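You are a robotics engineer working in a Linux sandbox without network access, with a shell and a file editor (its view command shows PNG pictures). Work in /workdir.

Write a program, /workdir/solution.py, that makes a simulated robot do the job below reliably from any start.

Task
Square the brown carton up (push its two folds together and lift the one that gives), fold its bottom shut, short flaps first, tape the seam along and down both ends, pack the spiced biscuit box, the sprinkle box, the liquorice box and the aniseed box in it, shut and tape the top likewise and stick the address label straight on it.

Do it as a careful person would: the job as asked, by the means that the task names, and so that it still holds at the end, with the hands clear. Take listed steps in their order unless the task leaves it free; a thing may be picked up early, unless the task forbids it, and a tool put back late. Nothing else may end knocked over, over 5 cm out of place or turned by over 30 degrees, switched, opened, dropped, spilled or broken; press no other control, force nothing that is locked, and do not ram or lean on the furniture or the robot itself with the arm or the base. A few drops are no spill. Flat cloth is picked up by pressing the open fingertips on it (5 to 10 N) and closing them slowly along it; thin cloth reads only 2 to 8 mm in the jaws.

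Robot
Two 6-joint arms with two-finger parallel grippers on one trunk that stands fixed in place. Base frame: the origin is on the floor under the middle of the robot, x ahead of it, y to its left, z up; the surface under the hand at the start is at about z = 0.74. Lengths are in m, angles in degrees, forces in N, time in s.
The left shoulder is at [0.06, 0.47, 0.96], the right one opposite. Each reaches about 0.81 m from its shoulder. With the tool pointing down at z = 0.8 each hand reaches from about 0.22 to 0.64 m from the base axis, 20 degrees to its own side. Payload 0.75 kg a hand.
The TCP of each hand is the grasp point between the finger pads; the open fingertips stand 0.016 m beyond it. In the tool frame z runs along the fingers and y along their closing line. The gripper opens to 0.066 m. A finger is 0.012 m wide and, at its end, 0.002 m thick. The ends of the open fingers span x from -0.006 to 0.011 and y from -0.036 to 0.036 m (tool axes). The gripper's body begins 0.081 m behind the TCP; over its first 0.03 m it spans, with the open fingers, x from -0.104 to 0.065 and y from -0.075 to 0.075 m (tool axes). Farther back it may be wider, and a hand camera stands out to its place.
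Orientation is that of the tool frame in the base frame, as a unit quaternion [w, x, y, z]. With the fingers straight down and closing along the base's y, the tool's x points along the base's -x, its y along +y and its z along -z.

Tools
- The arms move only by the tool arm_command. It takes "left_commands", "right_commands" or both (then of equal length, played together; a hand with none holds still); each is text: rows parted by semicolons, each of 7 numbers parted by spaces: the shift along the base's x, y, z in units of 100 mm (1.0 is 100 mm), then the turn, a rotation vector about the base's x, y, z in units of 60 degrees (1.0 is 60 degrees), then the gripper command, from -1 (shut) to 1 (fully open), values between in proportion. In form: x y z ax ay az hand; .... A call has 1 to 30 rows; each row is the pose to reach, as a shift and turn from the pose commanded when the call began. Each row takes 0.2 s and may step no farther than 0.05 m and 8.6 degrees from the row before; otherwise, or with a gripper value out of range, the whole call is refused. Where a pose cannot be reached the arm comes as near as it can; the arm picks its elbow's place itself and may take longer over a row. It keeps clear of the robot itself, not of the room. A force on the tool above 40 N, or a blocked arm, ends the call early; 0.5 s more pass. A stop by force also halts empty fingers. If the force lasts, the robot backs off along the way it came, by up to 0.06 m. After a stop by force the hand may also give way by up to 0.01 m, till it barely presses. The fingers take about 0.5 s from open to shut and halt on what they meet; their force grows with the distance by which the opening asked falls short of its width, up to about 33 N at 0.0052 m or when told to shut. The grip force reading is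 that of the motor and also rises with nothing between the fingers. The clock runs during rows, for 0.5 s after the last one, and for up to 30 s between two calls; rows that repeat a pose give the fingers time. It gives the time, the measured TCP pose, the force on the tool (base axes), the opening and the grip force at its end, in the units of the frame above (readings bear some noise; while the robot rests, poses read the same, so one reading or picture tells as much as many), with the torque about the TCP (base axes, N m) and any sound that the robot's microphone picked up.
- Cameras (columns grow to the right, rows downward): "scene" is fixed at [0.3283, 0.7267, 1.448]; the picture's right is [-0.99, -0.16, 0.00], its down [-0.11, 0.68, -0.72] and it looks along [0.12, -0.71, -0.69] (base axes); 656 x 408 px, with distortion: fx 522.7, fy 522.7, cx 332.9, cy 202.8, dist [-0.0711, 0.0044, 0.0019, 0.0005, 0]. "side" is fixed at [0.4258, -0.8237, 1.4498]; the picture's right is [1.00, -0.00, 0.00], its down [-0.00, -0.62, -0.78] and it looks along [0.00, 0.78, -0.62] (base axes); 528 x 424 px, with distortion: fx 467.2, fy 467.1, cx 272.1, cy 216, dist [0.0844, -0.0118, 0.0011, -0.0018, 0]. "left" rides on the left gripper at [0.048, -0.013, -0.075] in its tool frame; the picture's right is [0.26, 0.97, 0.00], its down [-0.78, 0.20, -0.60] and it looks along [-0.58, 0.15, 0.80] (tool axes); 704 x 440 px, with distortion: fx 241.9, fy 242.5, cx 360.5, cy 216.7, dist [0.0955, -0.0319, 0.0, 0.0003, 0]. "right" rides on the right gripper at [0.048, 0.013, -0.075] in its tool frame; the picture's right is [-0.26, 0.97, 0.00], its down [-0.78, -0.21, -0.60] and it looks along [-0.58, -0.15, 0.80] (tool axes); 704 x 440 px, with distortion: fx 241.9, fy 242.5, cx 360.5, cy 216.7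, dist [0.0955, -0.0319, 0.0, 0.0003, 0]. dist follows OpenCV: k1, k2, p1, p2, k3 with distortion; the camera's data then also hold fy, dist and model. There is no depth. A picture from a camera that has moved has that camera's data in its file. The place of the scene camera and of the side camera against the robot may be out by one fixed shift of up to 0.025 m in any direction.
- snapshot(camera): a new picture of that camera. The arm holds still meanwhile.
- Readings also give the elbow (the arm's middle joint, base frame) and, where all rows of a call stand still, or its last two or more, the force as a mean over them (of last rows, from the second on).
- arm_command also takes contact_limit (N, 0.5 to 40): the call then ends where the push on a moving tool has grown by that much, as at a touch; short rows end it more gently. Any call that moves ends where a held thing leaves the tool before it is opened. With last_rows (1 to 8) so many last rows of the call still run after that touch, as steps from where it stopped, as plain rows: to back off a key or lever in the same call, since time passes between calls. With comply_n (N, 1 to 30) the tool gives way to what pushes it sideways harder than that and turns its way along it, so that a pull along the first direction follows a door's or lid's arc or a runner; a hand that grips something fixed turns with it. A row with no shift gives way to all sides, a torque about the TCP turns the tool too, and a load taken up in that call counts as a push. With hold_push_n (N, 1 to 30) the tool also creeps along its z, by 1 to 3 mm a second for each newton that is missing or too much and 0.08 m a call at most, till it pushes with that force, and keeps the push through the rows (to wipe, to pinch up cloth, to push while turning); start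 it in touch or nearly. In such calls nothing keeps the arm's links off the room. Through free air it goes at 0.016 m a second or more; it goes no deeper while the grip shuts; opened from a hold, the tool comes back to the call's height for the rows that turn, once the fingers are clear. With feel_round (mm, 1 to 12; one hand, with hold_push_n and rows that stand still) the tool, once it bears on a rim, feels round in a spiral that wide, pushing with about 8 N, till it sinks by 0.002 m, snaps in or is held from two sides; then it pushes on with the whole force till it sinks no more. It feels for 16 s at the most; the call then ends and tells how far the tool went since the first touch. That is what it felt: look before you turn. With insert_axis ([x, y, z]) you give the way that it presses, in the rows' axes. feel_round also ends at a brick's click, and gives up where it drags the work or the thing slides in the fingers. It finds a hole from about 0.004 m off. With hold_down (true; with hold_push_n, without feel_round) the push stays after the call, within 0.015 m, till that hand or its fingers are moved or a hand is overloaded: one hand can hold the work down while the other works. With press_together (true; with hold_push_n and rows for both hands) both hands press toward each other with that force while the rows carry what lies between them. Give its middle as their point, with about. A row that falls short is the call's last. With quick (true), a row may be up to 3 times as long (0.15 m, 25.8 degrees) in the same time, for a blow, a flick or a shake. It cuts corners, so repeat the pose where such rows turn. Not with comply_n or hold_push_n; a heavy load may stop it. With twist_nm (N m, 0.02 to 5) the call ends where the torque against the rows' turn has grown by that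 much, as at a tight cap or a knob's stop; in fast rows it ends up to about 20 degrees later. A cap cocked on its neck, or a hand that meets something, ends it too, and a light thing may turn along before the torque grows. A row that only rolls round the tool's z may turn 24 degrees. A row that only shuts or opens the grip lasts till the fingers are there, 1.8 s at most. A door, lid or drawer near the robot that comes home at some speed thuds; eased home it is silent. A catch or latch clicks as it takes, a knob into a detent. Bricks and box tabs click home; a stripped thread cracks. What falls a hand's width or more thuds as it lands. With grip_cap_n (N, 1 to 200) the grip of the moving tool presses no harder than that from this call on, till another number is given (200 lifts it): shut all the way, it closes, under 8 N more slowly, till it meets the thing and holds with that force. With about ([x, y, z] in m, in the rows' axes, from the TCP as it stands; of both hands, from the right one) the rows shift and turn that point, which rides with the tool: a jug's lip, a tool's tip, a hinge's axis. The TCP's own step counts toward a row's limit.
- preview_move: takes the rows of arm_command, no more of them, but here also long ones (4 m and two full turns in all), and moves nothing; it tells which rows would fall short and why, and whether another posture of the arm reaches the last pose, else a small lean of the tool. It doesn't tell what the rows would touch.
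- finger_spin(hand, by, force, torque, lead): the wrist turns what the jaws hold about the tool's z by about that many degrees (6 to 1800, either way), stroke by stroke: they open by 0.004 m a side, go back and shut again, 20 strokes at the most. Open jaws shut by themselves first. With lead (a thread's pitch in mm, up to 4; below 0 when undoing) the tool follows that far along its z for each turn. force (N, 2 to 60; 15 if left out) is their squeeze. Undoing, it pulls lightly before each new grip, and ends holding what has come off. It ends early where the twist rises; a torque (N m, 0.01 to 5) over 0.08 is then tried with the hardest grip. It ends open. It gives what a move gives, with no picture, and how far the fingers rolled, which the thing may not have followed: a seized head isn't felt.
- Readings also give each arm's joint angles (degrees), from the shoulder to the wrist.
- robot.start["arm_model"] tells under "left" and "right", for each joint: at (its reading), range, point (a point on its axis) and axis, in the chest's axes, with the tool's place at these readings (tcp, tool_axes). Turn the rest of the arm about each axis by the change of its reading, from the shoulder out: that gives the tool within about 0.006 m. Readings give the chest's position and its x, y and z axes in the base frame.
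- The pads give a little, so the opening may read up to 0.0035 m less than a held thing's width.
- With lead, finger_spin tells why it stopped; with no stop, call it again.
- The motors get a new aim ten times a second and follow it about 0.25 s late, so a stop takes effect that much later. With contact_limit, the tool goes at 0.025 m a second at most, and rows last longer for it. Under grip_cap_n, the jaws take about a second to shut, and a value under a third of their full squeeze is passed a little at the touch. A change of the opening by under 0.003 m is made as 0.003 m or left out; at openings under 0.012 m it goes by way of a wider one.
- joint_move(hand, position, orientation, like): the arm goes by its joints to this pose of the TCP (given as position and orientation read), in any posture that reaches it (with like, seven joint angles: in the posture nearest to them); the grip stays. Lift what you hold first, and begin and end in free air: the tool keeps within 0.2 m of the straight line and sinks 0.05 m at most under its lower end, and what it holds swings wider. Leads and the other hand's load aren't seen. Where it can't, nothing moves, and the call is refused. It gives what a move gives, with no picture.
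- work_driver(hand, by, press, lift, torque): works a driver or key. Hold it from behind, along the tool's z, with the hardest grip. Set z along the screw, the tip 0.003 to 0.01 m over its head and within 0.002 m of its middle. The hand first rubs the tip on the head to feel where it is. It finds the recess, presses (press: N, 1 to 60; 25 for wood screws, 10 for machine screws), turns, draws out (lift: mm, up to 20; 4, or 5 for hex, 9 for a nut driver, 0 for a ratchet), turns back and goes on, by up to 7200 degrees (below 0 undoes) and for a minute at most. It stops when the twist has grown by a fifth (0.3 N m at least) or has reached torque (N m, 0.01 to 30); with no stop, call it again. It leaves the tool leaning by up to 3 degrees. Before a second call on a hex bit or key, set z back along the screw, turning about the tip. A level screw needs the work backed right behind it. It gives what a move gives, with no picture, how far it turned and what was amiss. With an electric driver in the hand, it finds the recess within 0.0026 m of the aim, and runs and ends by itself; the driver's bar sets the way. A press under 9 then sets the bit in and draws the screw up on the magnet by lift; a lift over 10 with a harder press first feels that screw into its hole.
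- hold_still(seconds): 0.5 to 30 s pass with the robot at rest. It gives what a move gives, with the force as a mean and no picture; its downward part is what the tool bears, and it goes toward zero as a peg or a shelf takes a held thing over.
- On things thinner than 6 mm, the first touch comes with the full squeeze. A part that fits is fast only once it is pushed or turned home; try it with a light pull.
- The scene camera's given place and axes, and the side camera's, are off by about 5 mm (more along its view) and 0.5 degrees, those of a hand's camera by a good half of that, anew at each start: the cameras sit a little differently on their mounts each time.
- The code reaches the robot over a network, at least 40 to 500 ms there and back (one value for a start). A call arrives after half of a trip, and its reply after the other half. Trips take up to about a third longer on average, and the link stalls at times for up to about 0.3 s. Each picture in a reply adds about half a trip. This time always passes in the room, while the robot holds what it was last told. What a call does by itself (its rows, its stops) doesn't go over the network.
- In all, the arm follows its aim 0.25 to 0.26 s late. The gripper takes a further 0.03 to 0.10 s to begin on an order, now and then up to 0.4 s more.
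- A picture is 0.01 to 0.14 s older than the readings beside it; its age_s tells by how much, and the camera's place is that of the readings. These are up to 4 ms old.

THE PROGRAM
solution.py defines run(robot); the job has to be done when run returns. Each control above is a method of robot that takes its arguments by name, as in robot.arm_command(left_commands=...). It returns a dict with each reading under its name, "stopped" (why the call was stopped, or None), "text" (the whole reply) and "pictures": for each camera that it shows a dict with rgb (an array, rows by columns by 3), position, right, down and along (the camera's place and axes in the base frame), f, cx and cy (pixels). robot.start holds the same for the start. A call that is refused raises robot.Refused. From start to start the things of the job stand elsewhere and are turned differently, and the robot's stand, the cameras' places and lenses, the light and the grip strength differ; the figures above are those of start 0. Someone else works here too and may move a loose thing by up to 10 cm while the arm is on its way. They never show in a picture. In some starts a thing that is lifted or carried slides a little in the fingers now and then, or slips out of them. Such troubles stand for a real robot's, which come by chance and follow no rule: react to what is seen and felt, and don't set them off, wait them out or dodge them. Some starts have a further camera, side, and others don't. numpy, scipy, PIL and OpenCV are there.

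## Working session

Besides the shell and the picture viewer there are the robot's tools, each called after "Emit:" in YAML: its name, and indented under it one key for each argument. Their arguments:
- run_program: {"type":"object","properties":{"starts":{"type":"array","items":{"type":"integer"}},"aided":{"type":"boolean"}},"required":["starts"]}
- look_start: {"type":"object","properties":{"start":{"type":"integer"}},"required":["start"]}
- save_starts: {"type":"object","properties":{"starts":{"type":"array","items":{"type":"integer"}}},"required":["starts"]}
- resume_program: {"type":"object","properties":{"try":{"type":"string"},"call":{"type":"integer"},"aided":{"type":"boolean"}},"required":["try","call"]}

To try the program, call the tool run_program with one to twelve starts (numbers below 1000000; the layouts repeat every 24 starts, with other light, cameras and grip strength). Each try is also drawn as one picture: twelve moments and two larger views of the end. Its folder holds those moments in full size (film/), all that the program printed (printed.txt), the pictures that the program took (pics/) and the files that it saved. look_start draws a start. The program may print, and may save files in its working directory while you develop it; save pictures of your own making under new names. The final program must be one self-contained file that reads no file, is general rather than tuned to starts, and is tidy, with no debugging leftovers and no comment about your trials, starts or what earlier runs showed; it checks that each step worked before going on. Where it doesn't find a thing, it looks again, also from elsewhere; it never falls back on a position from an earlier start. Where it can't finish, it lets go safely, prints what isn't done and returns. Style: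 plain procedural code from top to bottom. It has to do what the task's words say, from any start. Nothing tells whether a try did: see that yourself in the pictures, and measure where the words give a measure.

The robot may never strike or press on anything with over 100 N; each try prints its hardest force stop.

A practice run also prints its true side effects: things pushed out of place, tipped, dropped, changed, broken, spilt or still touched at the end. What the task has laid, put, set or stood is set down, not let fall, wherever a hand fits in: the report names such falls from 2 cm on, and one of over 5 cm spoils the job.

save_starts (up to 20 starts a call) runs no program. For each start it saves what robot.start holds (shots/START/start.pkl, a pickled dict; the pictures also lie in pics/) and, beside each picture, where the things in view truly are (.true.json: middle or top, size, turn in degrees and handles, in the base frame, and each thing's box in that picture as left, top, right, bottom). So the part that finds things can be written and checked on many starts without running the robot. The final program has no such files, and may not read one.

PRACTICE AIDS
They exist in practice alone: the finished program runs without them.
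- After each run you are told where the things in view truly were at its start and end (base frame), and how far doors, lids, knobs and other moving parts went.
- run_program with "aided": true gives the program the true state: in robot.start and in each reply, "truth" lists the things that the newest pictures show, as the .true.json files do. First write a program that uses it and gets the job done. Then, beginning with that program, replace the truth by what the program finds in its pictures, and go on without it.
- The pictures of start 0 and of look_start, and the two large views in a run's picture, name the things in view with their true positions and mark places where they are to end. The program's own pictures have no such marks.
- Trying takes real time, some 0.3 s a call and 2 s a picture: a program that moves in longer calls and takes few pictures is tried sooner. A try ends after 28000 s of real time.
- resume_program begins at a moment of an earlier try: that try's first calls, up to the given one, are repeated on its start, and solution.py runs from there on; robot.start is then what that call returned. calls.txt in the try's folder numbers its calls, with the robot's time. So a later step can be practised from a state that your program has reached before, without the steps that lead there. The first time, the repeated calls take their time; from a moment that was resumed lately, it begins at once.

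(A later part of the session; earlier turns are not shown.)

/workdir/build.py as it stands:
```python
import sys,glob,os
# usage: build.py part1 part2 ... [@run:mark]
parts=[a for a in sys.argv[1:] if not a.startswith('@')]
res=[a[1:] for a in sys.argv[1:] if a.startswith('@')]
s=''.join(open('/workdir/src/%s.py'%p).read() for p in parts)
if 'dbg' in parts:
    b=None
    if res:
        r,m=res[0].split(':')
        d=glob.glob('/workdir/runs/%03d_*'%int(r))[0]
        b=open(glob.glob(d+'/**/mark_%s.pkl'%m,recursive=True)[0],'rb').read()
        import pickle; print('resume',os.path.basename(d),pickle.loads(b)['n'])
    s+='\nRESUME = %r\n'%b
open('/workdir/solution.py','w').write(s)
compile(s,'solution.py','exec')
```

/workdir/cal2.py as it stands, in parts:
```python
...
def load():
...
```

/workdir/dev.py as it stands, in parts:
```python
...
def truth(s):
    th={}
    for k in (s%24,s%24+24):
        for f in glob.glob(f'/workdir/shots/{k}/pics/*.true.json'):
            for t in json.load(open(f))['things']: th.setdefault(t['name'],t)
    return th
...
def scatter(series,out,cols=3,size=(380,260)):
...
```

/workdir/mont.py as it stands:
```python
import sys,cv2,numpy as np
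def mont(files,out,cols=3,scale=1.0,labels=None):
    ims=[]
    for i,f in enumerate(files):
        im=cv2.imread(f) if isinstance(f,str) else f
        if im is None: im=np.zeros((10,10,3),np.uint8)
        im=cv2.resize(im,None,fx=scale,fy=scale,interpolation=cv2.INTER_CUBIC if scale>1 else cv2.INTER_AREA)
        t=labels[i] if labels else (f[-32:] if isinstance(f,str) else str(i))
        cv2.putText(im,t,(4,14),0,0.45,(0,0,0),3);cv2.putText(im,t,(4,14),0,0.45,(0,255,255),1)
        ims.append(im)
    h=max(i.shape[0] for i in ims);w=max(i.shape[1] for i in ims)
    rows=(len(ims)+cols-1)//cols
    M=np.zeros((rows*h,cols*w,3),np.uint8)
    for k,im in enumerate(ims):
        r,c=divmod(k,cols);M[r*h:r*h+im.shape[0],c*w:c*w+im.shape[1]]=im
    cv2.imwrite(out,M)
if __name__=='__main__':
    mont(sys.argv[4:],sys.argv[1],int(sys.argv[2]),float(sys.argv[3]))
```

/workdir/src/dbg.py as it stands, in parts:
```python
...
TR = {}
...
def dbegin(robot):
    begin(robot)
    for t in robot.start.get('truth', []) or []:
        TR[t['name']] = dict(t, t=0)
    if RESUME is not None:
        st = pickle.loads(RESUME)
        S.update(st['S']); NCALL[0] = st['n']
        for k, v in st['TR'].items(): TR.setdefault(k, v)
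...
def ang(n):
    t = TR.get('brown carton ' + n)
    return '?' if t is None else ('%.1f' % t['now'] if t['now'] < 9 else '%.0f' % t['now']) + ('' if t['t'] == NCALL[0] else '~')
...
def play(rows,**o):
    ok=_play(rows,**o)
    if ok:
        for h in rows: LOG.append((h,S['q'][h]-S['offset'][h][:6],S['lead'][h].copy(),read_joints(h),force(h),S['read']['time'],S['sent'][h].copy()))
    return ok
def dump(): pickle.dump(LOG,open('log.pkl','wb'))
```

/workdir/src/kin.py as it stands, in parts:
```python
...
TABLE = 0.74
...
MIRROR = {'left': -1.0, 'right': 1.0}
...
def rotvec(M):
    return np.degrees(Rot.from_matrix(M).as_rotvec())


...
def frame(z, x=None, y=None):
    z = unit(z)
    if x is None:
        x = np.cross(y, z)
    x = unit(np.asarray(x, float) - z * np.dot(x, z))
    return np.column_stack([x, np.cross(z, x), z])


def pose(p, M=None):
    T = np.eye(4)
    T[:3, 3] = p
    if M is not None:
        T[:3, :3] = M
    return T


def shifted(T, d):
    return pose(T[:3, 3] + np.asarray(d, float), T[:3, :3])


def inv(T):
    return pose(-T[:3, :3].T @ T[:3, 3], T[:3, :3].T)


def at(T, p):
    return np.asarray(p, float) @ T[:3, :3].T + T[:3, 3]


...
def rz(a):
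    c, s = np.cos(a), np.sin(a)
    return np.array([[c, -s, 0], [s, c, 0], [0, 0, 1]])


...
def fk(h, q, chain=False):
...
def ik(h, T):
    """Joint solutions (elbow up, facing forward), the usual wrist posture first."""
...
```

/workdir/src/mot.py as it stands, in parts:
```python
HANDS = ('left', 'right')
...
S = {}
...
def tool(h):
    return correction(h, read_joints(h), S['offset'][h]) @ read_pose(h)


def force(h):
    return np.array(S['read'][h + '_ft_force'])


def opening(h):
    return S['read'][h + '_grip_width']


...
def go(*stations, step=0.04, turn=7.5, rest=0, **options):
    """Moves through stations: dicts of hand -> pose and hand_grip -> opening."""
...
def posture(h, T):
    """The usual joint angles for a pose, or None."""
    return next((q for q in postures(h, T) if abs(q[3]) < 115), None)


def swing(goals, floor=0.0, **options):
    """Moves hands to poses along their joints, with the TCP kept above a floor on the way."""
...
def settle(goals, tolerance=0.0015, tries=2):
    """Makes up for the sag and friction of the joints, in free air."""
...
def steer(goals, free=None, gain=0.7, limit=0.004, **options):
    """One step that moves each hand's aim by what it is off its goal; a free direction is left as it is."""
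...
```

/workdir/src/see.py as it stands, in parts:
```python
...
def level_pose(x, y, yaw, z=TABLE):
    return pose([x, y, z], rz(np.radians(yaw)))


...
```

View /workdir/start0/pics/000_scene.png

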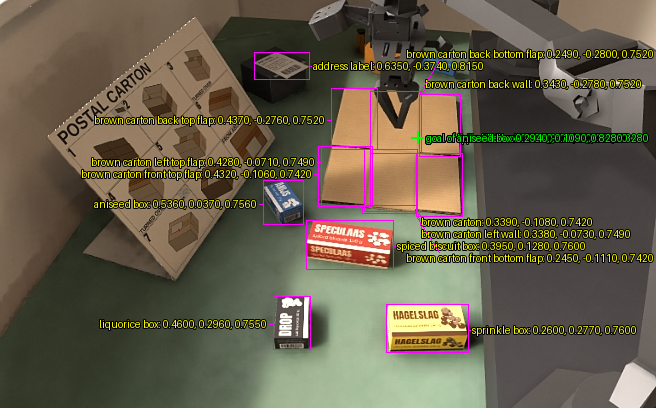

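```bash
cd /workdir && python3 -c "
from dev import *
for n,t in truth(18).items(): print({k:v for k,v in t.items() if k not in ('box',)})
" | cut -c1-420
python3 - <<'E'
from dev import *
ims=[]
for s in range(24):
    th=truth(s)
    im=np.full((330,260,3),255,np.uint8)
    f=lambda p:(int(130-(p[1])*200),int(200-(p[0]-0.0)*200))
    im=np.full((200,270,3),255,np.uint8)
    f=lambda p:(int(120-(p[1])*220),int(200-(p[0]-0.0)*220))
    def rect(c,sx,sy,yaw,col):
        T=pose([c[0],c[1],0],rz(np.radians(yaw)));P=at(T,[[-sx/2,-sy/2,0],[sx/2,-sy/2,0],[sx/2,sy/2,0],[-sx/2,sy/2,0]])
        cv2.polylines(im,[np.array([f(p) for p in P])],True,col,1,cv2.LINE_AA)
    c=th['brown carton'];C=pose(c['centre'],rz(np.radians(c['yaw']+90)))
    rect(at(C,[0,-0.085,0]),0.274,0.41,c['yaw']+90,(0,100,180));rect(c['centre'],0.101,0.24,c['yaw']+90,(0,100,180))
    for n,col in (('spiced biscuit box',(0,0,255)),('sprinkle box',(0,200,200)),('liquorice box',(0,0,0)),('aniseed box',(255,0,0)),('address label',(150,150,150))):
        if n in th: t=th[n];rect(t['centre'] if 'centre' in t else t['top'],t['size'][0],t['size'][1],t['yaw'],col)
    for n,t in th.items():
        if 'gun' in n or 'dispenser' in n: rect(t['centre'],t['size'][0],t['size'][1],t['yaw'],(0,128,255))
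    for y in (0.47,-0.47): cv2.circle(im,f([0.06,y]),4,(0,0,0),-1)
    cv2.circle(im,f([0,0]),int(0.2*220),(200,200,200),1)
    ims.append(im)
mont(ims,'v/a.png',6,1.0,[str(i) for i in range(24)])
E
```

```text
{'name': 'brown carton', 'centre': [0.45, 0.035, 0.742], 'size': [0.24, 0.101, 0.004], 'yaw': -90.0, 'tilt': 0, 'foot_top_z': [0.74, 0.743]}
{'name': 'spiced biscuit box', 'centre': [0.371, 0.256, 0.76], 'size': [0.14, 0.055, 0.04], 'yaw': 163.0, 'tilt': 0, 'foot_top_z': [0.74, 0.78]}
{'name': 'brown carton inside', 'top': [0.405, 0.035, 0.828], 'size': [0.228, 0.158], 'yaw': -90.0}
{'name': 'sprinkle box', 'centre': [0.468, 0.392, 0.76], 'size': [0.11, 0.055, 0.04], 'yaw': 17.0, 'tilt': 0, 'foot_top_z': [0.74, 0.78]}
{'name': 'liquorice box', 'centre': [0.609, 0.355, 0.755], 'size': [0.075, 0.05, 0.03], 'yaw': 0.0, 'tilt': 0, 'foot_top_z': [0.74, 0.77]}
{'name': 'aniseed box', 'centre': [0.637, 0.107, 0.756], 'size': [0.08, 0.045, 0.032], 'yaw': -41.0, 'tilt': 0, 'foot_top_z': [0.74, 0.772]}
{'name': 'address label', 'centre': [0.665, -0.32, 0.815], 'size': [0.076, 0.114, 0.0], 'yaw': -90.0, 'tilt': 0, 'foot_top_z': [0.814, 0.816]}
{'name': 'brown carton front bottom flap', 'centre': [0.356, 0.035, 0.742], 'handles': [[0.321, 0.074, 0.742]], 'moves': 'turns', 'axis': [0.0, 1.0, 0.0], 'pivot': [0.399, 0.035, 0.742], 'now': 0.0, 'shut_open': [90.0, 0.0]}
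{'name': 'brown carton back bottom flap', 'centre': [0.356, -0.135, 0.752], 'handles': [[0.321, -0.174, 0.752]], 'moves': 'turns', 'axis': [0.0, -1.0, 0.0], 'pivot': [0.399, -0.135, 0.752], 'now': 0.0, 'shut_open': [90.0, 0.0]}
{'name': 'brown carton left bottom flap', 'centre': [0.36, 0.07, 0.749], 'handles': [[0.325, 0.043, 0.75]], 'moves': 'turns', 'axis': [0.0, -1.0, 0.03], 'pivot': [0.403, 0.07, 0.749], 'now': 0.0, 'shut_open': [90.0, 0.0]}
{'name': 'brown carton right bottom flap', 'centre': [0.36, -0.17, 0.745], 'handles': [[0.325, -0.143, 0.744]], 'moves': 'turns', 'axis': [0.0, 1.0, -0.03], 'pivot': [0.403, -0.17, 0.745], 'now': -0.0, 'shut_open': [90.0, 0.0]}
{'name': 'brown carton back wall', 'centre': [0.45, -0.135, 0.752], 'moves': 'turns', 'axis': [-1.0, 0.0, 0.0], 'pivot': [0.45, -0.255, 0.75], 'now': 178.0, 'shut_open': [90.0, 0.0]}
{'name': 'brown carton left wall', 'centre': [0.45, 0.07, 0.749], 'moves': 'turns', 'axis': [-1.0, 0.0, 0.0], 'pivot': [0.45, -0.015, 0.75], 'now': 2.0, 'shut_open': [90.0, 0.0]}
{'name': 'brown carton right wall', 'centre': [0.45, -0.17, 0.745], 'moves': 'turns', 'axis': [-1.0, 0.0, 0.0], 'pivot': [0.45, -0.085, 0.743], 'now': 2.0, 'shut_open': [90.0, 0.0]}
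{'name': 'brown carton left top flap', 'centre': [0.54, 0.07, 0.749], 'handles': [[0.575, 0.07, 0.749]], 'moves': 'turns', 'axis': [0.0, 1.0, -0.03], 'pivot': [0.497, 0.07, 0.749], 'now': 0.0, 'shut_open': [90.0, 0.0]}
{'name': 'brown carton front top flap', 'centre': [0.544, 0.035, 0.742], 'handles': [[0.579, 0.035, 0.742]], 'moves': 'turns', 'axis': [0.0, -1.0, 0.0], 'pivot': [0.501, 0.035, 0.742], 'now': 0.0, 'shut_open': [90.0, 0.0]}
```

View /workdir/v/a.png

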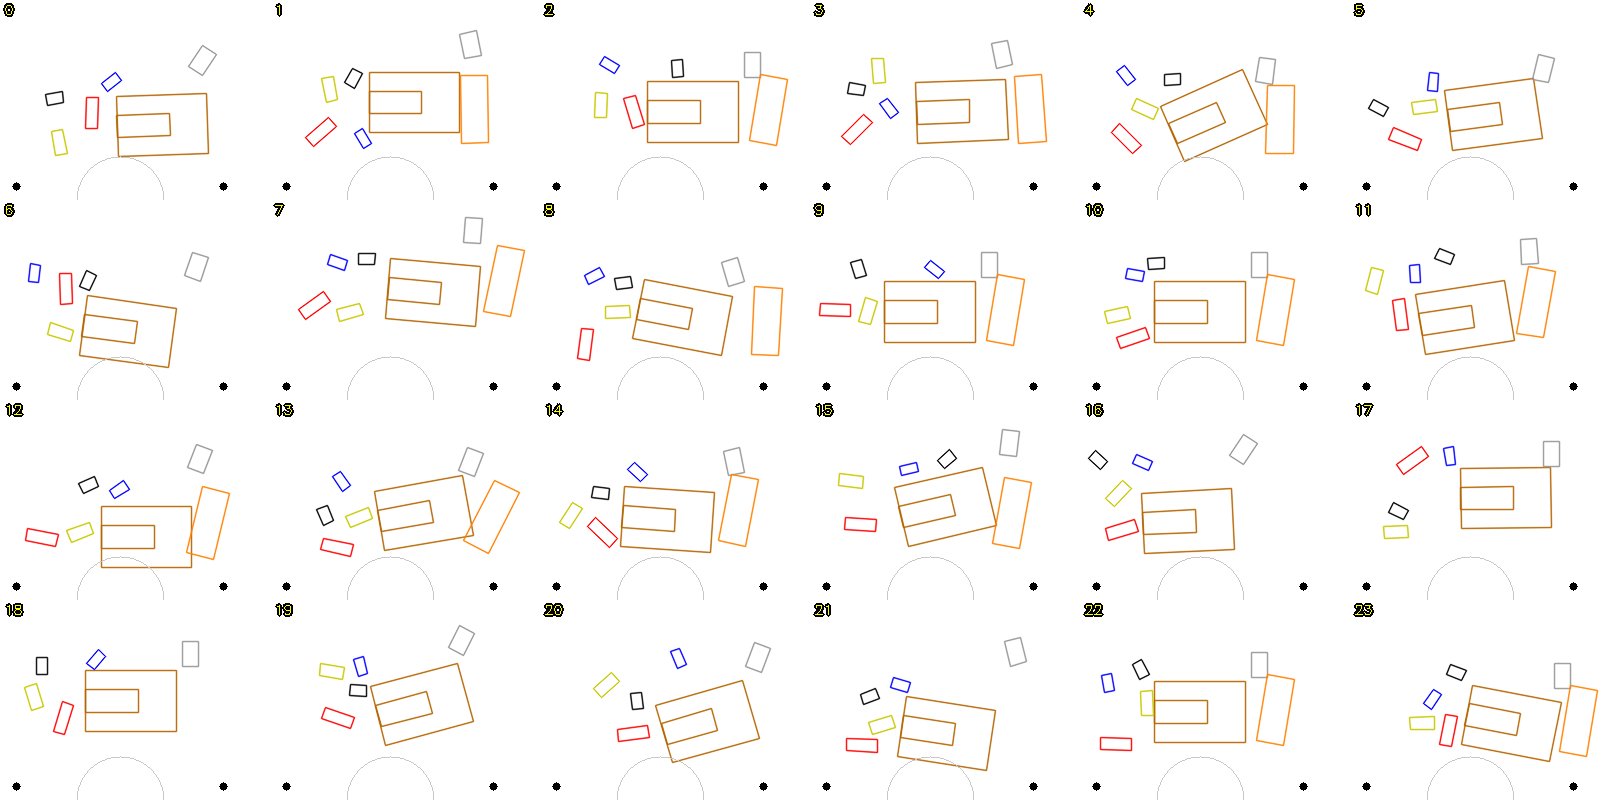

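```bash
cd /workdir && sed -i "s/read_joints(h),force(h),S\['read'\]\['time'\],S\['sent'\]\[h\].copy()))/read_joints(h),force(h),S['read']['time'],S['sent'][h].copy(),np.array(S['read'][h+'_ft_torque']),read_pose(h)))/" src/dbg.py && cat > src/e1.py <<'E'

def Z(h,a): return [0,MIRROR[h]*np.sin(np.radians(a)),-np.cos(np.radians(a))]
def run(robot):
    dbegin(robot)
    y0={'left':0.12,'right':-0.29};sg={'left':-1,'right':1}
    first=True
    for la,ra,hz in ((10,15,0.010),(10,15,0.007),(10,15,0.013),(15,15,0.010),(5,15,0.010),(10,5,0.008),(10,0,0.004)):
        c=TR['brown carton'];C=level_pose(*c['centre'][:2],c['yaw']+90);Y=C[:3,1]
        tipp={'left':np.array([0.011,0,0.0165]),'right':np.array([-0.003,0,0.0165])}
        def tp(h,p):
            M=frame(Z(h,{'left':la,'right':ra}[h]),x=[0,-MIRROR[h],0]);return C@pose(np.array(p)-M@tipp[h],M)
        if first: swing({h:tp(h,[0,y0[h]-sg[h]*0.02,0.1]) for h in HANDS},floor=0.9)
        first=False
        g={'left':tp('left',[0,0.14,0.003]),'right':tp('right',[0,-0.298,hz])}
        go(dict(g,left_grip=0.05,right_grip=0.05),step=0.015);settle(g,0.001,3)
        def show(n): return '%s %s %s w%s t%s y%.3f'%(n,*['%s %s F%s'%(h[0],(at(inv(C),at(tool(h),tipp[h]))*1000).round().astype(int),force(h).round().astype(int)) for h in HANDS],ang('left wall'),TR['brown carton']['tilt'],TR['brown carton']['centre'][1])
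        lift=0;F0={h:force(h) for h in HANDS};out=[]
        for k in range(22):
            f=(force('left')-force('right'))@Y/2
            if f>7: lift=min(0.012,lift+0.004)
            st=steer({'left':tp('left',[0,0.12,0.0]),'right':tp('right',[0,-0.29,hz+lift])},free=Y,limit=0.003)
            ok=go({h:shifted(T,Y*sg[h]*0.003) for h,T in st.items()},rest=1);out.append(show(k))
            if TR['brown carton left wall']['now']>4 or not ok or f>27: break
        print('TRIAL',la,ra,hz,'f %.0f'%f);print(out[-2]);print(out[-1])
        g={'left':tp('left',[0,0.142,0.004]),'right':tp('right',[0,-0.3,hz])}
        go(g,step=0.01,rest=2)
    dump()
E
python3 build.py kin cam mot see dbg start e1 @19:cal
```

```text
resume 019_start18 27
```

Emit:
resume_program:
  try: "019_start18"
  call: 27
  aided: true

```text
start 18: the program ran to its end; ended at 191 s after 116 calls; force stops 1, the hardest at 40 N; side effects: none; picture: runs/027_start18/film.png
truly, at the start (base frame, m): brown carton middle [0.45, 0.035, 0.742], turned -90.0 degrees; spiced biscuit box middle [0.371, 0.256, 0.76], turned 163.0 degrees; brown carton inside top [0.405, 0.035, 0.828], turned -90.0 degrees; sprinkle box middle [0.468, 0.392, 0.76], turned 17.0 degrees; liquorice box middle [0.609, 0.355, 0.755], turned 0.0 degrees; aniseed box middle [0.637, 0.107, 0.756], turned -41.0 degrees; address label middle [0.665, -0.32, 0.815], turned -90.0 degrees; brown carton front bottom flap middle [0.356, 0.035, 0.742], turned to 0.0 degrees (shut 90.0, open 0.0); brown carton back bottom flap middle [0.356, -0.135, 0.752], turned to 0.0 degrees (shut 90.0, open 0.0); brown carton left bottom flap middle [0.36, 0.07, 0.749], turned to 0.0 degrees (shut 90.0, open 0.0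); brown carton right bottom flap middle [0.36, -0.17, 0.745], turned to -0.0 degrees (shut 90.0, open 0.0); brown carton back wall middle [0.45, -0.135, 0.752], turned to 178.0 degrees (shut 90.0, open 0.0); brown carton left wall middle [0.45, 0.07, 0.749], turned to 2.0 degrees (shut 90.0, open 0.0); brown carton right wall middle [0.45, -0.17, 0.745], turned to 2.0 degrees (shut 90.0, open 0.0); brown carton left top flap middle [0.54, 0.07, 0.749], turned to 0.0 degrees (shut 90.0, open 0.0); brown carton front top flap middle [0.544, 0.035, 0.742], turned to 0.0 degrees (shut 90.0, open 0.0)
truly, at the end (base frame, m): brown carton middle [0.458, -0.156, 0.742], turned -86.0 degrees; spiced biscuit box middle [0.371, 0.256, 0.76], turned 163.0 degrees; brown carton inside top [0.414, -0.158, 0.828], turned -86.0 degrees; sprinkle box middle [0.468, 0.392, 0.76], turned 17.0 degrees; liquorice box middle [0.609, 0.355, 0.755], turned 0.0 degrees; aniseed box middle [0.637, 0.107, 0.756], turned -40.0 degrees; address label middle [0.665, -0.32, 0.815], turned -90.0 degrees; blue tape gun middle [0.447, -0.515, 0.769], turned -27.0 degrees; brown carton left wall middle [0.456, -0.121, 0.749], turned to 2.0 degrees (shut 90.0, open 0.0); brown carton right top flap middle [0.561, -0.355, 0.745], turned to -0.0 degrees (shut 90.0, open 0.0); brown carton back wall middle [0.469, -0.325, 0.752], turned to 178.0 degrees (shut 90.0, open 0.0); brown carton left bottom flap middle [0.366, -0.126, 0.749], turned to 0.1 degrees (shut 90.0, open 0.0); brown carton left top flap middle [0.546, -0.115, 0.749], turned to 0.1 degrees (shut 90.0, open 0.0); brown carton right bottom flap middle [0.381, -0.366, 0.745], turned to 0.0 degrees (shut 90.0, open 0.0); brown carton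 back top flap middle [0.562, -0.319, 0.752], turned to 0.0 degrees (shut 90.0, open 0.0); brown carton front bottom flap middle [0.364, -0.161, 0.742], turned to 0.0 degrees (shut 90.0, open 0.0)
truly, parts that move: brown carton front bottom flap turns from 90 (shut) to 0 (open) degrees: 0 at the start, 0 to 0 on the way, 0 at the end; brown carton back bottom flap turns from 90 (shut) to 0 (open) degrees: 0 at the start, 0 to 0.1 on the way, 0.1 at the end; brown carton left bottom flap turns from 90 (shut) to 0 (open) degrees: 0 at the start, 0 to 0.1 on the way, 0.1 at the end; brown carton right bottom flap turns from 90 (shut) to 0 (open) degrees: -0 at the start, -0 to 0.1 on the way, 0 at the end; brown carton back wall turns from 90 (shut) to 0 (open) degrees: 178 at the start, 175.4 to 178 on the way, 178 at the end; brown carton left wall turns from 90 (shut) to 0 (open) degrees: 2 at the start, 2 to 4.6 on the way, 2 at the end; brown carton right wall turns from 90 (shut) to 0 (open) degrees: 2 at the start, 2 to 4.6 on the way, 2 at the end; brown carton left top flap turns from 90 (shut) to 0 (open) degrees: 0 at the start, 0 to 0.1 on the way, 0.1 at the end
TRIAL 10 15 0.01 f 7
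20 l [ 2 85  1] F[-6 10 13] r [   1 -237   22] F[-4 -3  2] w2.0 t0 y-0.013
21 l [ 3 85  1] F[-9 13 14] r [  -1 -233   22] F[-6 -5  1] w2.0 t0 y-0.013
  STOP 61 stopped in row 2 (right hand): the force on the tool passed its limit at 40 N (the readings are from after the stop); the commanded pose is now the measured one
TRIAL 10 15 0.007 f 6
3 l [  2 131   0] F[-5  7  5] r [   2 -295   10] F[-12  -4  34] w2.0 t2 y-0.047
4 l [  2 129   1] F[-1  1  4] r [   1 -295   10] F[-1  0  3] w2.0 t2 y-0.047
TRIAL 10 15 0.013 f 5
20 l [ 0 77  1] F[-5  8  6] r [   0 -241   17] F[-4 -1  1] w2.0 t0 y-0.103
21 l [ 1 74  0] F[-6  8  7] r [   1 -238   18] F[-4 -2  0] w2.0 t0 y-0.106
TRIAL 15 15 0.01 f 11
7 l [  4 128   1] F[-5 13  8] r [   2 -295   15] F[ 3 -8 -4] w3.9 t0 y-0.110
8 l [  4 128   0] F[-8 17  8] r [   0 -295   16] F[  3 -11  -3] w4.6 t0 y-0.110
  TEXT 117 left hand out of reach, approached as far as the arm can: row 1 (row 1: joint 2 at its end (1 is at the shoulder); short by 0.005 m and 0.0 degrees)
TRIAL 5 15 0.01 f 6
9 l [ -3 116   1] F[-9 12 16] r [   0 -271   18] F[ 2  0 -2] w2.0 t0 y-0.128
10 l [ -3 116   1] F[-8 11 16] r [  -1 -268   18] F[ 2 -2 -2] w2.0 t0 y-0.128
  TEXT 135 left hand out of reach, approached as far as the arm can: row 1 (row 1: joint 2 at its end (1 is at the shoulder); short by 0.008 m and 1.0 degrees)
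TRIAL 10 5 0.008 f 6
11 l [ -5 108   1] F[-7 10  4] r [   1 -267   21] F[ 0 -1 -1] w2.0 t0 y-0.153
12 l [ -5 106   0] F[-1  2  8] r [   2 -264   21] F[-1 -1  0] w2.0 t0 y-0.155
  TEXT 137 left hand out of reach, approached as far as the arm can: row 3 (row 3: joint 2 at its end (1 is at the shoulder); short by 0.006 m and 1.0 degrees)
  TEXT 138 left hand out of reach, approached as far as the arm can: row 1 (row 1: joint 2 at its end (1 is at the shoulder); short by 0.005 m and 0.0 degrees)
  TEXT 140 left hand out of reach, approached as far as the arm can: row 1 (row 1: joint 2 at its end (1 is at the shoulder); short by 0.005 m and 0.0 degrees)
  TEXT 142 left hand out of reach, approached as far as the arm can: row 1 (row 1: joint 2 at its end (1 is at the shoulder); short by 0.006 m and 0.0 degrees)
TRIAL 10 0 0.004 f 6
0 l [ -2 142   1] F[-8 10  1] r [   2 -297   11] F[-3 -1 -1] w2.0 t0 y-0.156
1 l [ -2 142   1] F[-6  9  1] r [   2 -295   11] F[-3 -1  0] w2.0 t0 y-0.156
```

```bash
cd /workdir && cat > stiff.py <<'E'
from dev import *
L=pickle.load(open(glob.glob('runs/%s_*/**/log.pkl'%sys.argv[1],recursive=True)[0],'rb'))
def jac(h,q):
    T=fk(h,q);J=np.zeros((6,6))
    for i in range(6):
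        d=np.zeros(6);d[i]=0.01;B=fk(h,q+d)
        J[:3,i]=(B-T)[:3,3]/np.radians(0.01);J[3:,i]=rotvec(B[:3,:3]@T[:3,:3].T)/0.01
    return J
ser=[]
for hh in ('left','right'):
    E=[];TAU=[];LV=[]
    for h,qd,lead,q,F,t,sent,M,rp in L:
        if h!=hh: continue
        s=ik(h,sent)
        if not s: continue
        qc=min(s,key=lambda x:np.abs(x-q).sum())
        J=jac(h,q);E.append(q-qc);TAU.append(J.T@np.r_[F,M]);LV.append(J[2])
    E=np.array(E);TAU=np.array(TAU);LV=np.array(LV)
    for j in range(6):
        A=np.c_[TAU[:,j],np.ones(len(E))];c=np.linalg.lstsq(A,E[:,j],rcond=None)[0]
        print(hh,j+1,'deg/Nm %.3f off %.2f rms %.3f  Nm/rad %.0f'%(c[0],c[1],np.std(E[:,j]-A@c),57.3/c[0]),'lev',LV[:,j].mean().round(2))
        ser.append(('%s %d'%(hh,j+1),TAU[:,j],E[:,j]))
scatter(ser,'v/a.png',6,(260,200))
E
python3 stiff.py 027
```

```text
left 1 deg/Nm 0.700 off -0.16 rms 0.377  Nm/rad 82 lev 0.0
left 2 deg/Nm 0.035 off 0.09 rms 0.878  Nm/rad 1621 lev -0.56
left 3 deg/Nm 0.228 off 0.56 rms 0.346  Nm/rad 252 lev -0.29
left 4 deg/Nm 0.926 off -0.11 rms 0.225  Nm/rad 62 lev 0.01
left 5 deg/Nm 0.057 off -0.42 rms 0.603  Nm/rad 1009 lev -0.03
left 6 deg/Nm 2.575 off -0.26 rms 0.342  Nm/rad 22 lev 0.0
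right 1 deg/Nm 0.623 off 0.05 rms 0.346  Nm/rad 92 lev 0.0
right 2 deg/Nm 0.206 off 0.13 rms 0.647  Nm/rad 279 lev -0.42
right 3 deg/Nm 0.269 off 0.21 rms 0.373  Nm/rad 213 lev -0.21
right 4 deg/Nm 0.870 off -0.02 rms 0.295  Nm/rad 66 lev 0.03
right 5 deg/Nm 0.098 off -0.16 rms 0.302  Nm/rad 586 lev 0.01
right 6 deg/Nm 2.574 off 0.01 rms 0.315  Nm/rad 22 lev 0.0
```

View /workdir/v/a.png

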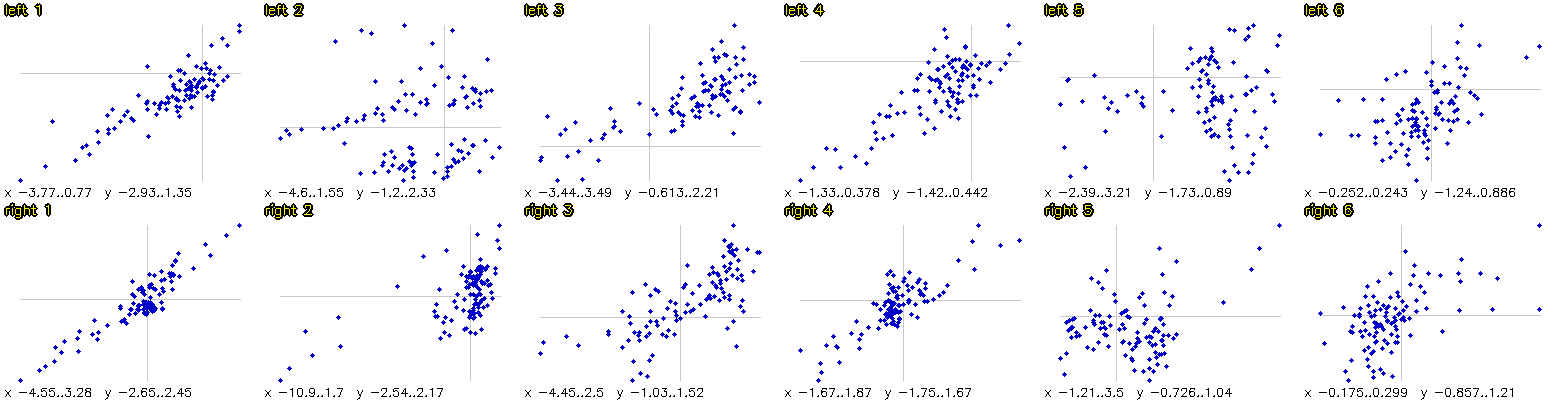

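```bash
cd /workdir && cat > src/e1.py <<'E'

def run(robot):
    dbegin(robot)
    h='right';P=np.array([0.30,-0.34,TABLE])
    res=[]
    for mode in ('x','y','o'):
        for a in {'x':(-40,-30,-20,-10,0,10,20,30,40),'y':(0,10,20,30,40,50),'o':(0,15,30)}[mode]:
            r=np.radians(abs(a))
            z=[np.sin(r)*0.5,np.sin(r)*0.866,-np.cos(r)]
            out=np.array([-0.5,-0.866,0])
            M=frame(z,x=out if a>=0 else -out) if mode=='x' else frame(z,y=out)
            if posture(h,pose(P,M)) is None: M=M@rz(np.pi)
            n=M.T@[0,0,-1]
            w=0.066 if mode=='o' else 0
            est=0.0165*n[2]+0.009*abs(n[0])+w/2*abs(n[1])
            if posture(h,pose(P+[0,0,0.07],M)) is None: print('no',mode,a);continue
            swing({h:pose(P+[0,0,0.07],M)},floor=0.8)
            go({h:pose(P+[0,0,est+0.008],M),h+'_grip':w},step=0.02,rest=2);settle({h:pose(P+[0,0,est+0.008],M)})
            go({h:shifted(S['aim'][h],[0,0,-0.016])},step=0.004,rest=2)
            T=tool(h);n=T[:3,:3].T@[0,0,-1]
            print(mode,a,n.round(3),'h %.1f'%((T[2,3]-TABLE)*1000),force(h).round(),opening(h))
            go({h:pose(P+[0,0,0.07],M)})
E
python3 build.py kin cam mot see dbg start e1 @19:cal
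```

```text
resume 019_start18 27
```

Emit:
resume_program:
  try: "019_start18"
  call: 27
  aided: false

```text
start 18: the program ran to its end; ended at 226 s after 103 calls; force stops 10, the hardest at 65 N; side effects: none; picture: runs/028_start18/film.png
truly, at the start (base frame, m): brown carton middle [0.45, 0.035, 0.742], turned -90.0 degrees; spiced biscuit box middle [0.371, 0.256, 0.76], turned 163.0 degrees; brown carton inside top [0.405, 0.035, 0.828], turned -90.0 degrees; sprinkle box middle [0.468, 0.392, 0.76], turned 17.0 degrees; liquorice box middle [0.609, 0.355, 0.755], turned 0.0 degrees; aniseed box middle [0.637, 0.107, 0.756], turned -41.0 degrees; address label middle [0.665, -0.32, 0.815], turned -90.0 degrees; brown carton front bottom flap middle [0.356, 0.035, 0.742], turned to 0.0 degrees (shut 90.0, open 0.0); brown carton back bottom flap middle [0.356, -0.135, 0.752], turned to 0.0 degrees (shut 90.0, open 0.0); brown carton left bottom flap middle [0.36, 0.07, 0.749], turned to 0.0 degrees (shut 90.0, open 0.0); brown carton right bottom flap middle [0.36, -0.17, 0.745], turned to -0.0 degrees (shut 90.0, open 0.0); brown carton back wall middle [0.45, -0.135, 0.752], turned to 178.0 degrees (shut 90.0, open 0.0); brown carton left wall middle [0.45, 0.07, 0.749], turned to 2.0 degrees (shut 90.0, open 0.0); brown carton right wall middle [0.45, -0.17, 0.745], turned to 2.0 degrees (shut 90.0, open 0.0); brown carton left top flap middle [0.54, 0.07, 0.749], turned to 0.0 degrees (shut 90.0, open 0.0); brown carton front top flap middle [0.544, 0.035, 0.742], turned to 0.0 degrees (shut 90.0, open 0.0)
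truly, at the end (base frame, m): brown carton middle [0.45, 0.035, 0.742], turned -90.0 degrees; spiced biscuit box middle [0.371, 0.256, 0.76], turned 163.0 degrees; brown carton inside top [0.405, 0.035, 0.828], turned -90.0 degrees; sprinkle box middle [0.468, 0.392, 0.76], turned 17.0 degrees; liquorice box middle [0.609, 0.355, 0.755], turned 0.0 degrees; aniseed box middle [0.637, 0.107, 0.756], turned -41.0 degrees; address label middle [0.665, -0.32, 0.815], turned -90.0 degrees; brown carton right bottom flap middle [0.36, -0.17, 0.745], turned to -0.0 degrees (shut 90.0, open 0.0); brown carton back bottom flap middle [0.356, -0.135, 0.752], turned to 0.0 degrees (shut 90.0, open 0.0); blue tape gun middle [0.491, -0.394, 0.769], turned -12.0 degrees; brown carton right wall middle [0.45, -0.17, 0.745], turned to 2.0 degrees (shut 90.0, open 0.0); brown carton back wall middle [0.45, -0.135, 0.752], turned to 178.0 degrees (shut 90.0, open 0.0); brown carton right top flap middle [0.54, -0.17, 0.745], turned to -0.0 degrees (shut 90.0, open 0.0); brown carton back top flap middle [0.544, -0.135, 0.752], turned to 0.0 degrees (shut 90.0, open 0.0); brown carton left bottom flap middle [0.36, 0.07, 0.749], turned to 0.0 degrees (shut 90.0, open 0.0); brown carton left wall middle [0.45, 0.07, 0.749], turned to 2.0 degrees (shut 90.0, open 0.0)
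truly, parts that move: brown carton front bottom flap turns from 90 (shut) to 0 (open) degrees: 0 at the start, 0 to 0 on the way, 0 at the end; brown carton back bottom flap turns from 90 (shut) to 0 (open) degrees: 0 at the start, 0 to 0 on the way, 0 at the end; brown carton left bottom flap turns from 90 (shut) to 0 (open) degrees: 0 at the start, 0 to 0 on the way, 0 at the end; brown carton right bottom flap turns from 90 (shut) to 0 (open) degrees: -0 at the start, -0 to -0 on the way, -0 at the end; brown carton back wall turns from 90 (shut) to 0 (open) degrees: 178 at the start, 178 to 178 on the way, 178 at the end; brown carton left wall turns from 90 (shut) to 0 (open) degrees: 2 at the start, 2 to 2 on the way, 2 at the end; brown carton right wall turns from 90 (shut) to 0 (open) degrees: 2 at the start, 2 to 2 on the way, 2 at the end; brown carton left top flap turns from 90 (shut) to 0 (open) degrees: 0 at the start, 0 to 0 on the way, 0 at the end
proached as far as the arm can: row 3 (row 3: the arm would meet the robot's body; short by 0.005 m and 0.0 degrees)
y 30 [-0.063  0.517  0.853] h 21.1 [-1. -0.  8.] 0.0
  TEXT 102 right hand out of reach, approached as far as the arm can: row 3 (row 3: the arm would meet the robot's body; short by 0.009 m and 0.0 degrees)
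  TEXT 103 right hand out of reach, approached as far as the arm can: row 1 (row 1: the arm would meet the robot's body; short by 0.01 m and 1.0 degrees)
  TEXT 104 right hand out of reach, approached as far as the arm can: row 1 (row 1: the arm would meet the robot's body; short by 0.011 m and 1.0 degrees)
  TEXT 105 right hand out of reach, approached as far as the arm can: row 2 (row 2: the arm would meet the robot's body; short by 0.007 m and 1.0 degrees)
y 40 [-0.014  0.646  0.763] h 31.8 [-0.  0.  7.] 0.0
  TEXT 108 right hand out of reach, approached as far as the arm can: row 2 (row 2: the arm would meet the robot's body; short by 0.012 m and 0.0 degrees)
  TEXT 109 right hand out of reach, approached as far as the arm can: row 1 (row 1: the arm would meet the robot's body; short by 0.017 m and 1.0 degrees)
  TEXT 110 right hand out of reach, approached as far as the arm can: row 1 (row 1: the arm would meet the robot's body; short by 0.018 m and 1.0 degrees)
  TEXT 111 right hand out of reach, approached as far as the arm can: row 1 (row 1: the arm would meet the robot's body; short by 0.005 m and 1.0 degrees)
y 50 [-0.013  0.775  0.632] h 49.0 [-3. -2.  9.] 0.0
  TEXT 113 right hand out of reach, approached as far as the arm can: row 5 (row 5: the arm would meet the robot's body; short by 0.005 m and 8.0 degrees)
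  TEXT 114 right hand out of reach, approached as far as the arm can: row 6 (row 6: joint 6 at its end (1 is at the shoulder); short by 0.003 m and 6.0 degrees)
  STOP 117 stopped in row 4 (right hand): the force on the tool passed its limit at 65 N (the readings are from after the stop); the commanded pose is now the measured one
o 0 [-0.128  0.32   0.939] h 26.1 [-3.  0. 10.] 0.0652
  TEXT 118 right hand out of reach, approached as far as the arm can: row 1 (row 1: joint 6 at its end (1 is at the shoulder); short by 0.008 m and 3.0 degrees)
o 15 [-0.081  0.274  0.958] h 25.0 [-9. -4. 28.] 0.0659
  STOP 129 stopped in row 5 (right hand): the force on the tool passed its limit at 63 N (the readings are from after the stop); the commanded pose is now the measured one
o 30 [-0.032  0.523  0.852] h 32.2 [0. 0. 2.] 0.0655
```

```bash
cd /workdir && grep -v TEXT runs/028_start18/printed.txt | cut -c1-130
```

```text
  STOP 31 stopped in row 4 (right hand): the force on the tool passed its limit at 53 N (the readings are from after the stop); th
x -40 [0.61  0.002 0.792] h 18.4 [ 1. -1.  0.] 0.0
  STOP 36 stopped in row 6 (right hand): the force on the tool passed its limit at 50 N (the readings are from after the stop); th
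x -30 [-0.503 -0.011  0.864] h 15.4 [-2. -1.  4.] 0.0
  STOP 41 stopped in row 6 (right hand): the force on the tool passed its limit at 48 N (the readings are from after the stop); th
x -20 [-0.353 -0.012  0.935] h 15.9 [-0. -1.  1.] 0.0
x -10 [-0.185 -0.012  0.983] h 16.0 [ -8. -10.  32.] 0.0
x 0 [-0.015 -0.008  1.   ] h 15.9 [-9. -6. 32.] 0.0
  STOP 57 stopped in row 6 (right hand): the force on the tool passed its limit at 41 N (the readings are from after the stop); th
x 10 [ 0.164 -0.016  0.986] h 16.9 [0. 2. 2.] 0.0
  STOP 63 stopped in row 6 (right hand): the force on the tool passed its limit at 52 N (the readings are from after the stop); th
x 20 [0.353 0.015 0.936] h 17.9 [0. 0. 2.] 0.0
  STOP 69 stopped in row 5 (right hand): the force on the tool passed its limit at 59 N (the readings are from after the stop); th
x 30 [0.514 0.017 0.857] h 18.9 [-2. -1.  3.] 0.0
  STOP 75 stopped in row 5 (right hand): the force on the tool passed its limit at 57 N (the readings are from after the stop); th
x 40 [0.601 0.007 0.799] h 18.6 [-1.  0.  2.] 0.0
y 0 [0.003 0.003 1.   ] h 15.8 [-10.  -7.  32.] 0.0
  STOP 86 stopped in row 6 (right hand): the force on the tool passed its limit at 41 N (the readings are from after the stop); th
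y 10 [0.007 0.183 0.983] h 16.1 [-2.  0.  5.] 0.0
y 20 [-0.153  0.322  0.934] h 38.7 [-1.  2.  5.] 0.0
y 30 [-0.063  0.517  0.853] h 21.1 [-1. -0.  8.] 0.0
y 40 [-0.014  0.646  0.763] h 31.8 [-0.  0.  7.] 0.0
y 50 [-0.013  0.775  0.632] h 49.0 [-3. -2.  9.] 0.0
  STOP 117 stopped in row 4 (right hand): the force on the tool passed its limit at 65 N (the readings are from after the stop); t
o 0 [-0.128  0.32   0.939] h 26.1 [-3.  0. 10.] 0.0652
o 15 [-0.081  0.274  0.958] h 25.0 [-9. -4. 28.] 0.0659
  STOP 129 stopped in row 5 (right hand): the force on the tool passed its limit at 63 N (the readings are from after the stop); t
o 30 [-0.032  0.523  0.852] h 32.2 [0. 0. 2.] 0.0655
```

```bash
cd /workdir && cat > src/e1.py <<'E'

def Z(h,a): return [0,MIRROR[h]*np.sin(np.radians(a)),-np.cos(np.radians(a))]
def stance(h,kind,a):
    out=np.array([0,-MIRROR[h],0.]);r=np.radians(a)
    if kind=='-x': return frame(Z(h,a),x=out),np.array([-0.003,0,0.016]),0.011*np.sin(r),0.05
    if kind=='+x': return frame(Z(h,a),x=-out),np.array([0.008,0,0.016]),0.011*np.sin(r),0.05
    return frame(Z(h,a),x=[-1,0,0]),np.array([0.0025,0,0.016]),0.001*np.sin(r),0.0
def run(robot):
    dbegin(robot)
    y0={'left':0.12,'right':-0.29};sg={'left':-1,'right':1}
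    last=None
    for L,R in ((('-x',15),('-x',15)),(('-x',22),('-x',15)),(('-x',15),('-x',5)),(('b',28),('-x',15)),(('b',40),('-x',15)),(('b',28),('b',17)),(('b',28),('b',8)),(('b',28),('b',17))):
        c=TR['brown carton'];C=level_pose(*c['centre'][:2],c['yaw']+90);Y=C[:3,1]
        st={'left':stance('left',*L),'right':stance('right',*R)}
        def tp(h,y,z):
            M,tip,z0,w=st[h];return C@pose(np.array([0,y,z+z0])-M@tip,M)
        if last is None or last!=(L[0],R[0]):
            if last: go({h:shifted(S['aim'][h],[0,0,0.1]) for h in HANDS})
            swing({h:tp(h,y0[h]-sg[h]*0.012,0.1) for h in HANDS},floor=0.85)
        last=(L[0],R[0])
        g={'left':tp('left',0.13,0.004),'right':tp('right',-0.3,0.006)}
        go(dict(g,left_grip=st['left'][3],right_grip=st['right'][3]),step=0.015);settle(g,0.001,3)
        def show(n): return '%s %s %s w%s t%s y%.3f'%(n,*['%s %s F%s'%(h[0],(at(inv(C),at(tool(h),st[h][1]))*1000).round().astype(int),force(h).round().astype(int)) for h in HANDS],ang('left wall'),TR['brown carton']['tilt'],TR['brown carton']['centre'][1])
        lift=0;out=[];f=0
        for k in range(24):
            if f>4: lift=min(0.012,lift+0.003)
            s=steer({'left':tp('left',0.12,-0.0005),'right':tp('right',-0.29,0.002+lift)},free=Y,limit=0.002)
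            if force('left')[2]>12: s['left'][2,3]=max(s['left'][2,3],S['aim']['left'][2,3])
            drift=(at(inv(C),at(tool('left'),st['left'][1]))[1]+at(inv(C),at(tool('right'),st['right'][1]))[1]+0.17)/2
            ok=go({h:shifted(T,Y*(sg[h]*0.0025-np.clip(drift,-0.002,0.002))) for h,T in s.items()},rest=1);out.append(show(k))
            f=min(force('left')@Y,-force('right')@Y)
            if TR['brown carton left wall']['now']>4 or not ok or f>25 or max(np.linalg.norm(force(h)) for h in HANDS)>33: break
        print('TRIAL',L,R,'f %.0f'%f);print(out[-2]);print(out[-1])
        go({'left':tp('left',0.13,0.004),'right':tp('right',-0.3,0.006)},step=0.006,rest=2)
E
python3 build.py kin cam mot see dbg start e1 @19:cal
```

```text
resume 019_start18 27
```

Emit:
resume_program:
  try: "019_start18"
  call: 27
  aided: true

```text
start 18: the program ran to its end; ended at 313 s after 203 calls; force stops 2, the hardest at 49 N; side effects: none; picture: runs/029_start18/film.png
truly, at the start (base frame, m): brown carton middle [0.45, 0.035, 0.742], turned -90.0 degrees; spiced biscuit box middle [0.371, 0.256, 0.76], turned 163.0 degrees; brown carton inside top [0.405, 0.035, 0.828], turned -90.0 degrees; sprinkle box middle [0.468, 0.392, 0.76], turned 17.0 degrees; liquorice box middle [0.609, 0.355, 0.755], turned 0.0 degrees; aniseed box middle [0.637, 0.107, 0.756], turned -41.0 degrees; address label middle [0.665, -0.32, 0.815], turned -90.0 degrees; brown carton front bottom flap middle [0.356, 0.035, 0.742], turned to 0.0 degrees (shut 90.0, open 0.0); brown carton back bottom flap middle [0.356, -0.135, 0.752], turned to 0.0 degrees (shut 90.0, open 0.0); brown carton left bottom flap middle [0.36, 0.07, 0.749], turned to 0.0 degrees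 (shut 90.0, open 0.0); brown carton right bottom flap middle [0.36, -0.17, 0.745], turned to -0.0 degrees (shut 90.0, open 0.0); brown carton back wall middle [0.45, -0.135, 0.752], turned to 178.0 degrees (shut 90.0, open 0.0); brown carton left wall middle [0.45, 0.07, 0.749], turned to 2.0 degrees (shut 90.0, open 0.0); brown carton right wall middle [0.45, -0.17, 0.745], turned to 2.0 degrees (shut 90.0, open 0.0); brown carton left top flap middle [0.54, 0.07, 0.749], turned to 0.0 degrees (shut 90.0, open 0.0); brown carton front top flap middle [0.544, 0.035, 0.742], turned to 0.0 degrees (shut 90.0, open 0.0)
truly, at the end (base frame, m): brown carton middle [0.427, 0.067, 0.742], turned -88.0 degrees; spiced biscuit box middle [0.371, 0.272, 0.76], turned 176.0 degrees; brown carton inside top [0.382, 0.065, 0.828], turned -88.0 degrees; sprinkle box middle [0.468, 0.392, 0.76], turned 17.0 degrees; liquorice box middle [0.609, 0.355, 0.755], turned 0.0 degrees; aniseed box middle [0.637, 0.107, 0.756], turned -41.0 degrees; address label middle [0.665, -0.32, 0.815], turned -90.0 degrees; brown carton left wall middle [0.425, 0.102, 0.749], turned to 2.0 degrees (shut 90.0, open 0.0); brown carton right wall middle [0.434, -0.138, 0.745], turned to 2.0 degrees (shut 90.0, open 0.0); brown carton left top flap middle [0.515, 0.105, 0.749], turned to 0.1 degrees (shut 90.0, open 0.0); brown carton back wall middle [0.432, -0.103, 0.752], turned to 178.0 degrees (shut 90.0, open 0.0); brown carton left bottom flap middle [0.335, 0.099, 0.749], turned to 0.0 degrees (shut 90.0, open 0.0); brown carton right bottom flap middle [0.344, -0.141, 0.745], turned to -0.0 degrees (shut 90.0, open 0.0); brown carton front top flap middle [0.52, 0.07, 0.742], turned to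 0.1 degrees (shut 90.0, open 0.0); brown carton back top flap middle [0.526, -0.1, 0.751], turned to 0.1 degrees (shut 90.0, open 0.0); blue tape gun middle [0.459, -0.393, 0.769], turned -10.0 degrees
truly, parts that move: brown carton front bottom flap turns from 90 (shut) to 0 (open) degrees: 0 at the start, 0 to 0.4 on the way, 0.3 at the end; brown carton back bottom flap turns from 90 (shut) to 0 (open) degrees: 0 at the start, 0 to 0.1 on the way, 0.1 at the end; brown carton left bottom flap turns from 90 (shut) to 0 (open) degrees: 0 at the start, 0 to 0.1 on the way, 0 at the end; brown carton right bottom flap turns from 90 (shut) to 0 (open) degrees: -0 at the start, -0 to 0.1 on the way, -0 at the end; brown carton back wall turns from 90 (shut) to 0 (open) degrees: 178 at the start, 173.7 to 178 on the way, 178 at the end; brown carton left wall turns from 90 (shut) to 0 (open) degrees: 2 at the start, 2 to 6.3 on the way, 2 at the end; brown carton right wall turns from 90 (shut) to 0 (open) degrees: 2 at the start, 2 to 6.3 on the way, 2 at the end; brown carton left top flap turns from 90 (shut) to 0 (open) degrees: 0 at the start, 0 to 0.1 on the way, 0.1 at the end
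TRIAL ('-x', 15) ('-x', 15) f 11
11 l [  4 121   4] F[-4 13 14] r [   1 -289    8] F[  0 -11  -4] w2.0 t1 y0.037
12 l [  5 121   4] F[-1 14 15] r [   2 -289   10] F[  3 -11  -4] w4.3 t0 y0.037
TRIAL ('-x', 22) ('-x', 15) f 16
15 l [  5 119   6] F[-3 15 13] r [   1 -290   13] F[ -2 -15  -4] w2.0 t1 y0.039
16 l [  5 119   6] F[-1 17 16] r [   1 -290   15] F[  0 -16  -4] w5.9 t0 y0.039
TRIAL ('-x', 15) ('-x', 5) f 14
14 l [  4 121   5] F[ 3 12 15] r [   2 -291    9] F[  0 -15  -4] w4.0 t0 y0.041
15 l [  4 121   4] F[ 4 14 17] r [   2 -291   12] F[  2 -14  -4] w4.9 t0 y0.041
TRIAL ('b', 28) ('-x', 15) f 23
21 l [  5 120   2] F[-2 21 16] r [   1 -291   16] F[ -7 -23   3] w2.0 t2 y0.041
22 l [  5 120   2] F[ 0 23 18] r [   2 -291   16] F[ -2 -24   2] w6.3 t0 y0.041
  STOP 121 stopped in row 2 (left hand): the force on the tool passed its limit at 49 N (the readings are from after the stop); the commanded pose is now the measured one
TRIAL ('b', 40) ('-x', 15) f 13
22 l [ 1 93 14] F[ 1  9 17] r [   4 -265   10] F[  3 -12  -4] w2.0 t1 y0.068
23 l [ 2 92 15] F[ 0 13 19] r [   3 -265   11] F[  1 -15  -4] w2.1 t1 y0.068
  STOP 152 stopped in row 2 (left hand): the force on the tool passed its limit at 43 N (the readings are from after the stop); the commanded pose is now the measured one
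TRIAL ('b', 28) ('b', 17) f 3
22 l [ 2 72  9] F[-4  8 16] r [  -3 -243   13] F[-5 -4  2] w2.0 t0 y0.041
23 l [ 2 70  9] F[-3  8 17] r [  -3 -238   15] F[-4 -3  2] w2.0 t0 y0.039
TRIAL ('b', 28) ('b', 8) f 25
21 l [  4 123   2] F[ 4 22 19] r [   1 -293   13] F[  2 -24  -2] w2.0 t2 y0.062
22 l [  4 122   1] F[ 2 25 21] r [   0 -292   14] F[  0 -27  -1] w6.0 t0 y0.062
TRIAL ('b', 28) ('b', 17) f 20
17 l [  3 122   2] F[ 1 18 16] r [   4 -291   14] F[  4 -19  -3] w2.0 t2 y0.066
18 l [  3 122   2] F[ 1 21 18] r [   3 -291   14] F[  3 -20  -2] w6.1 t0 y0.066
```

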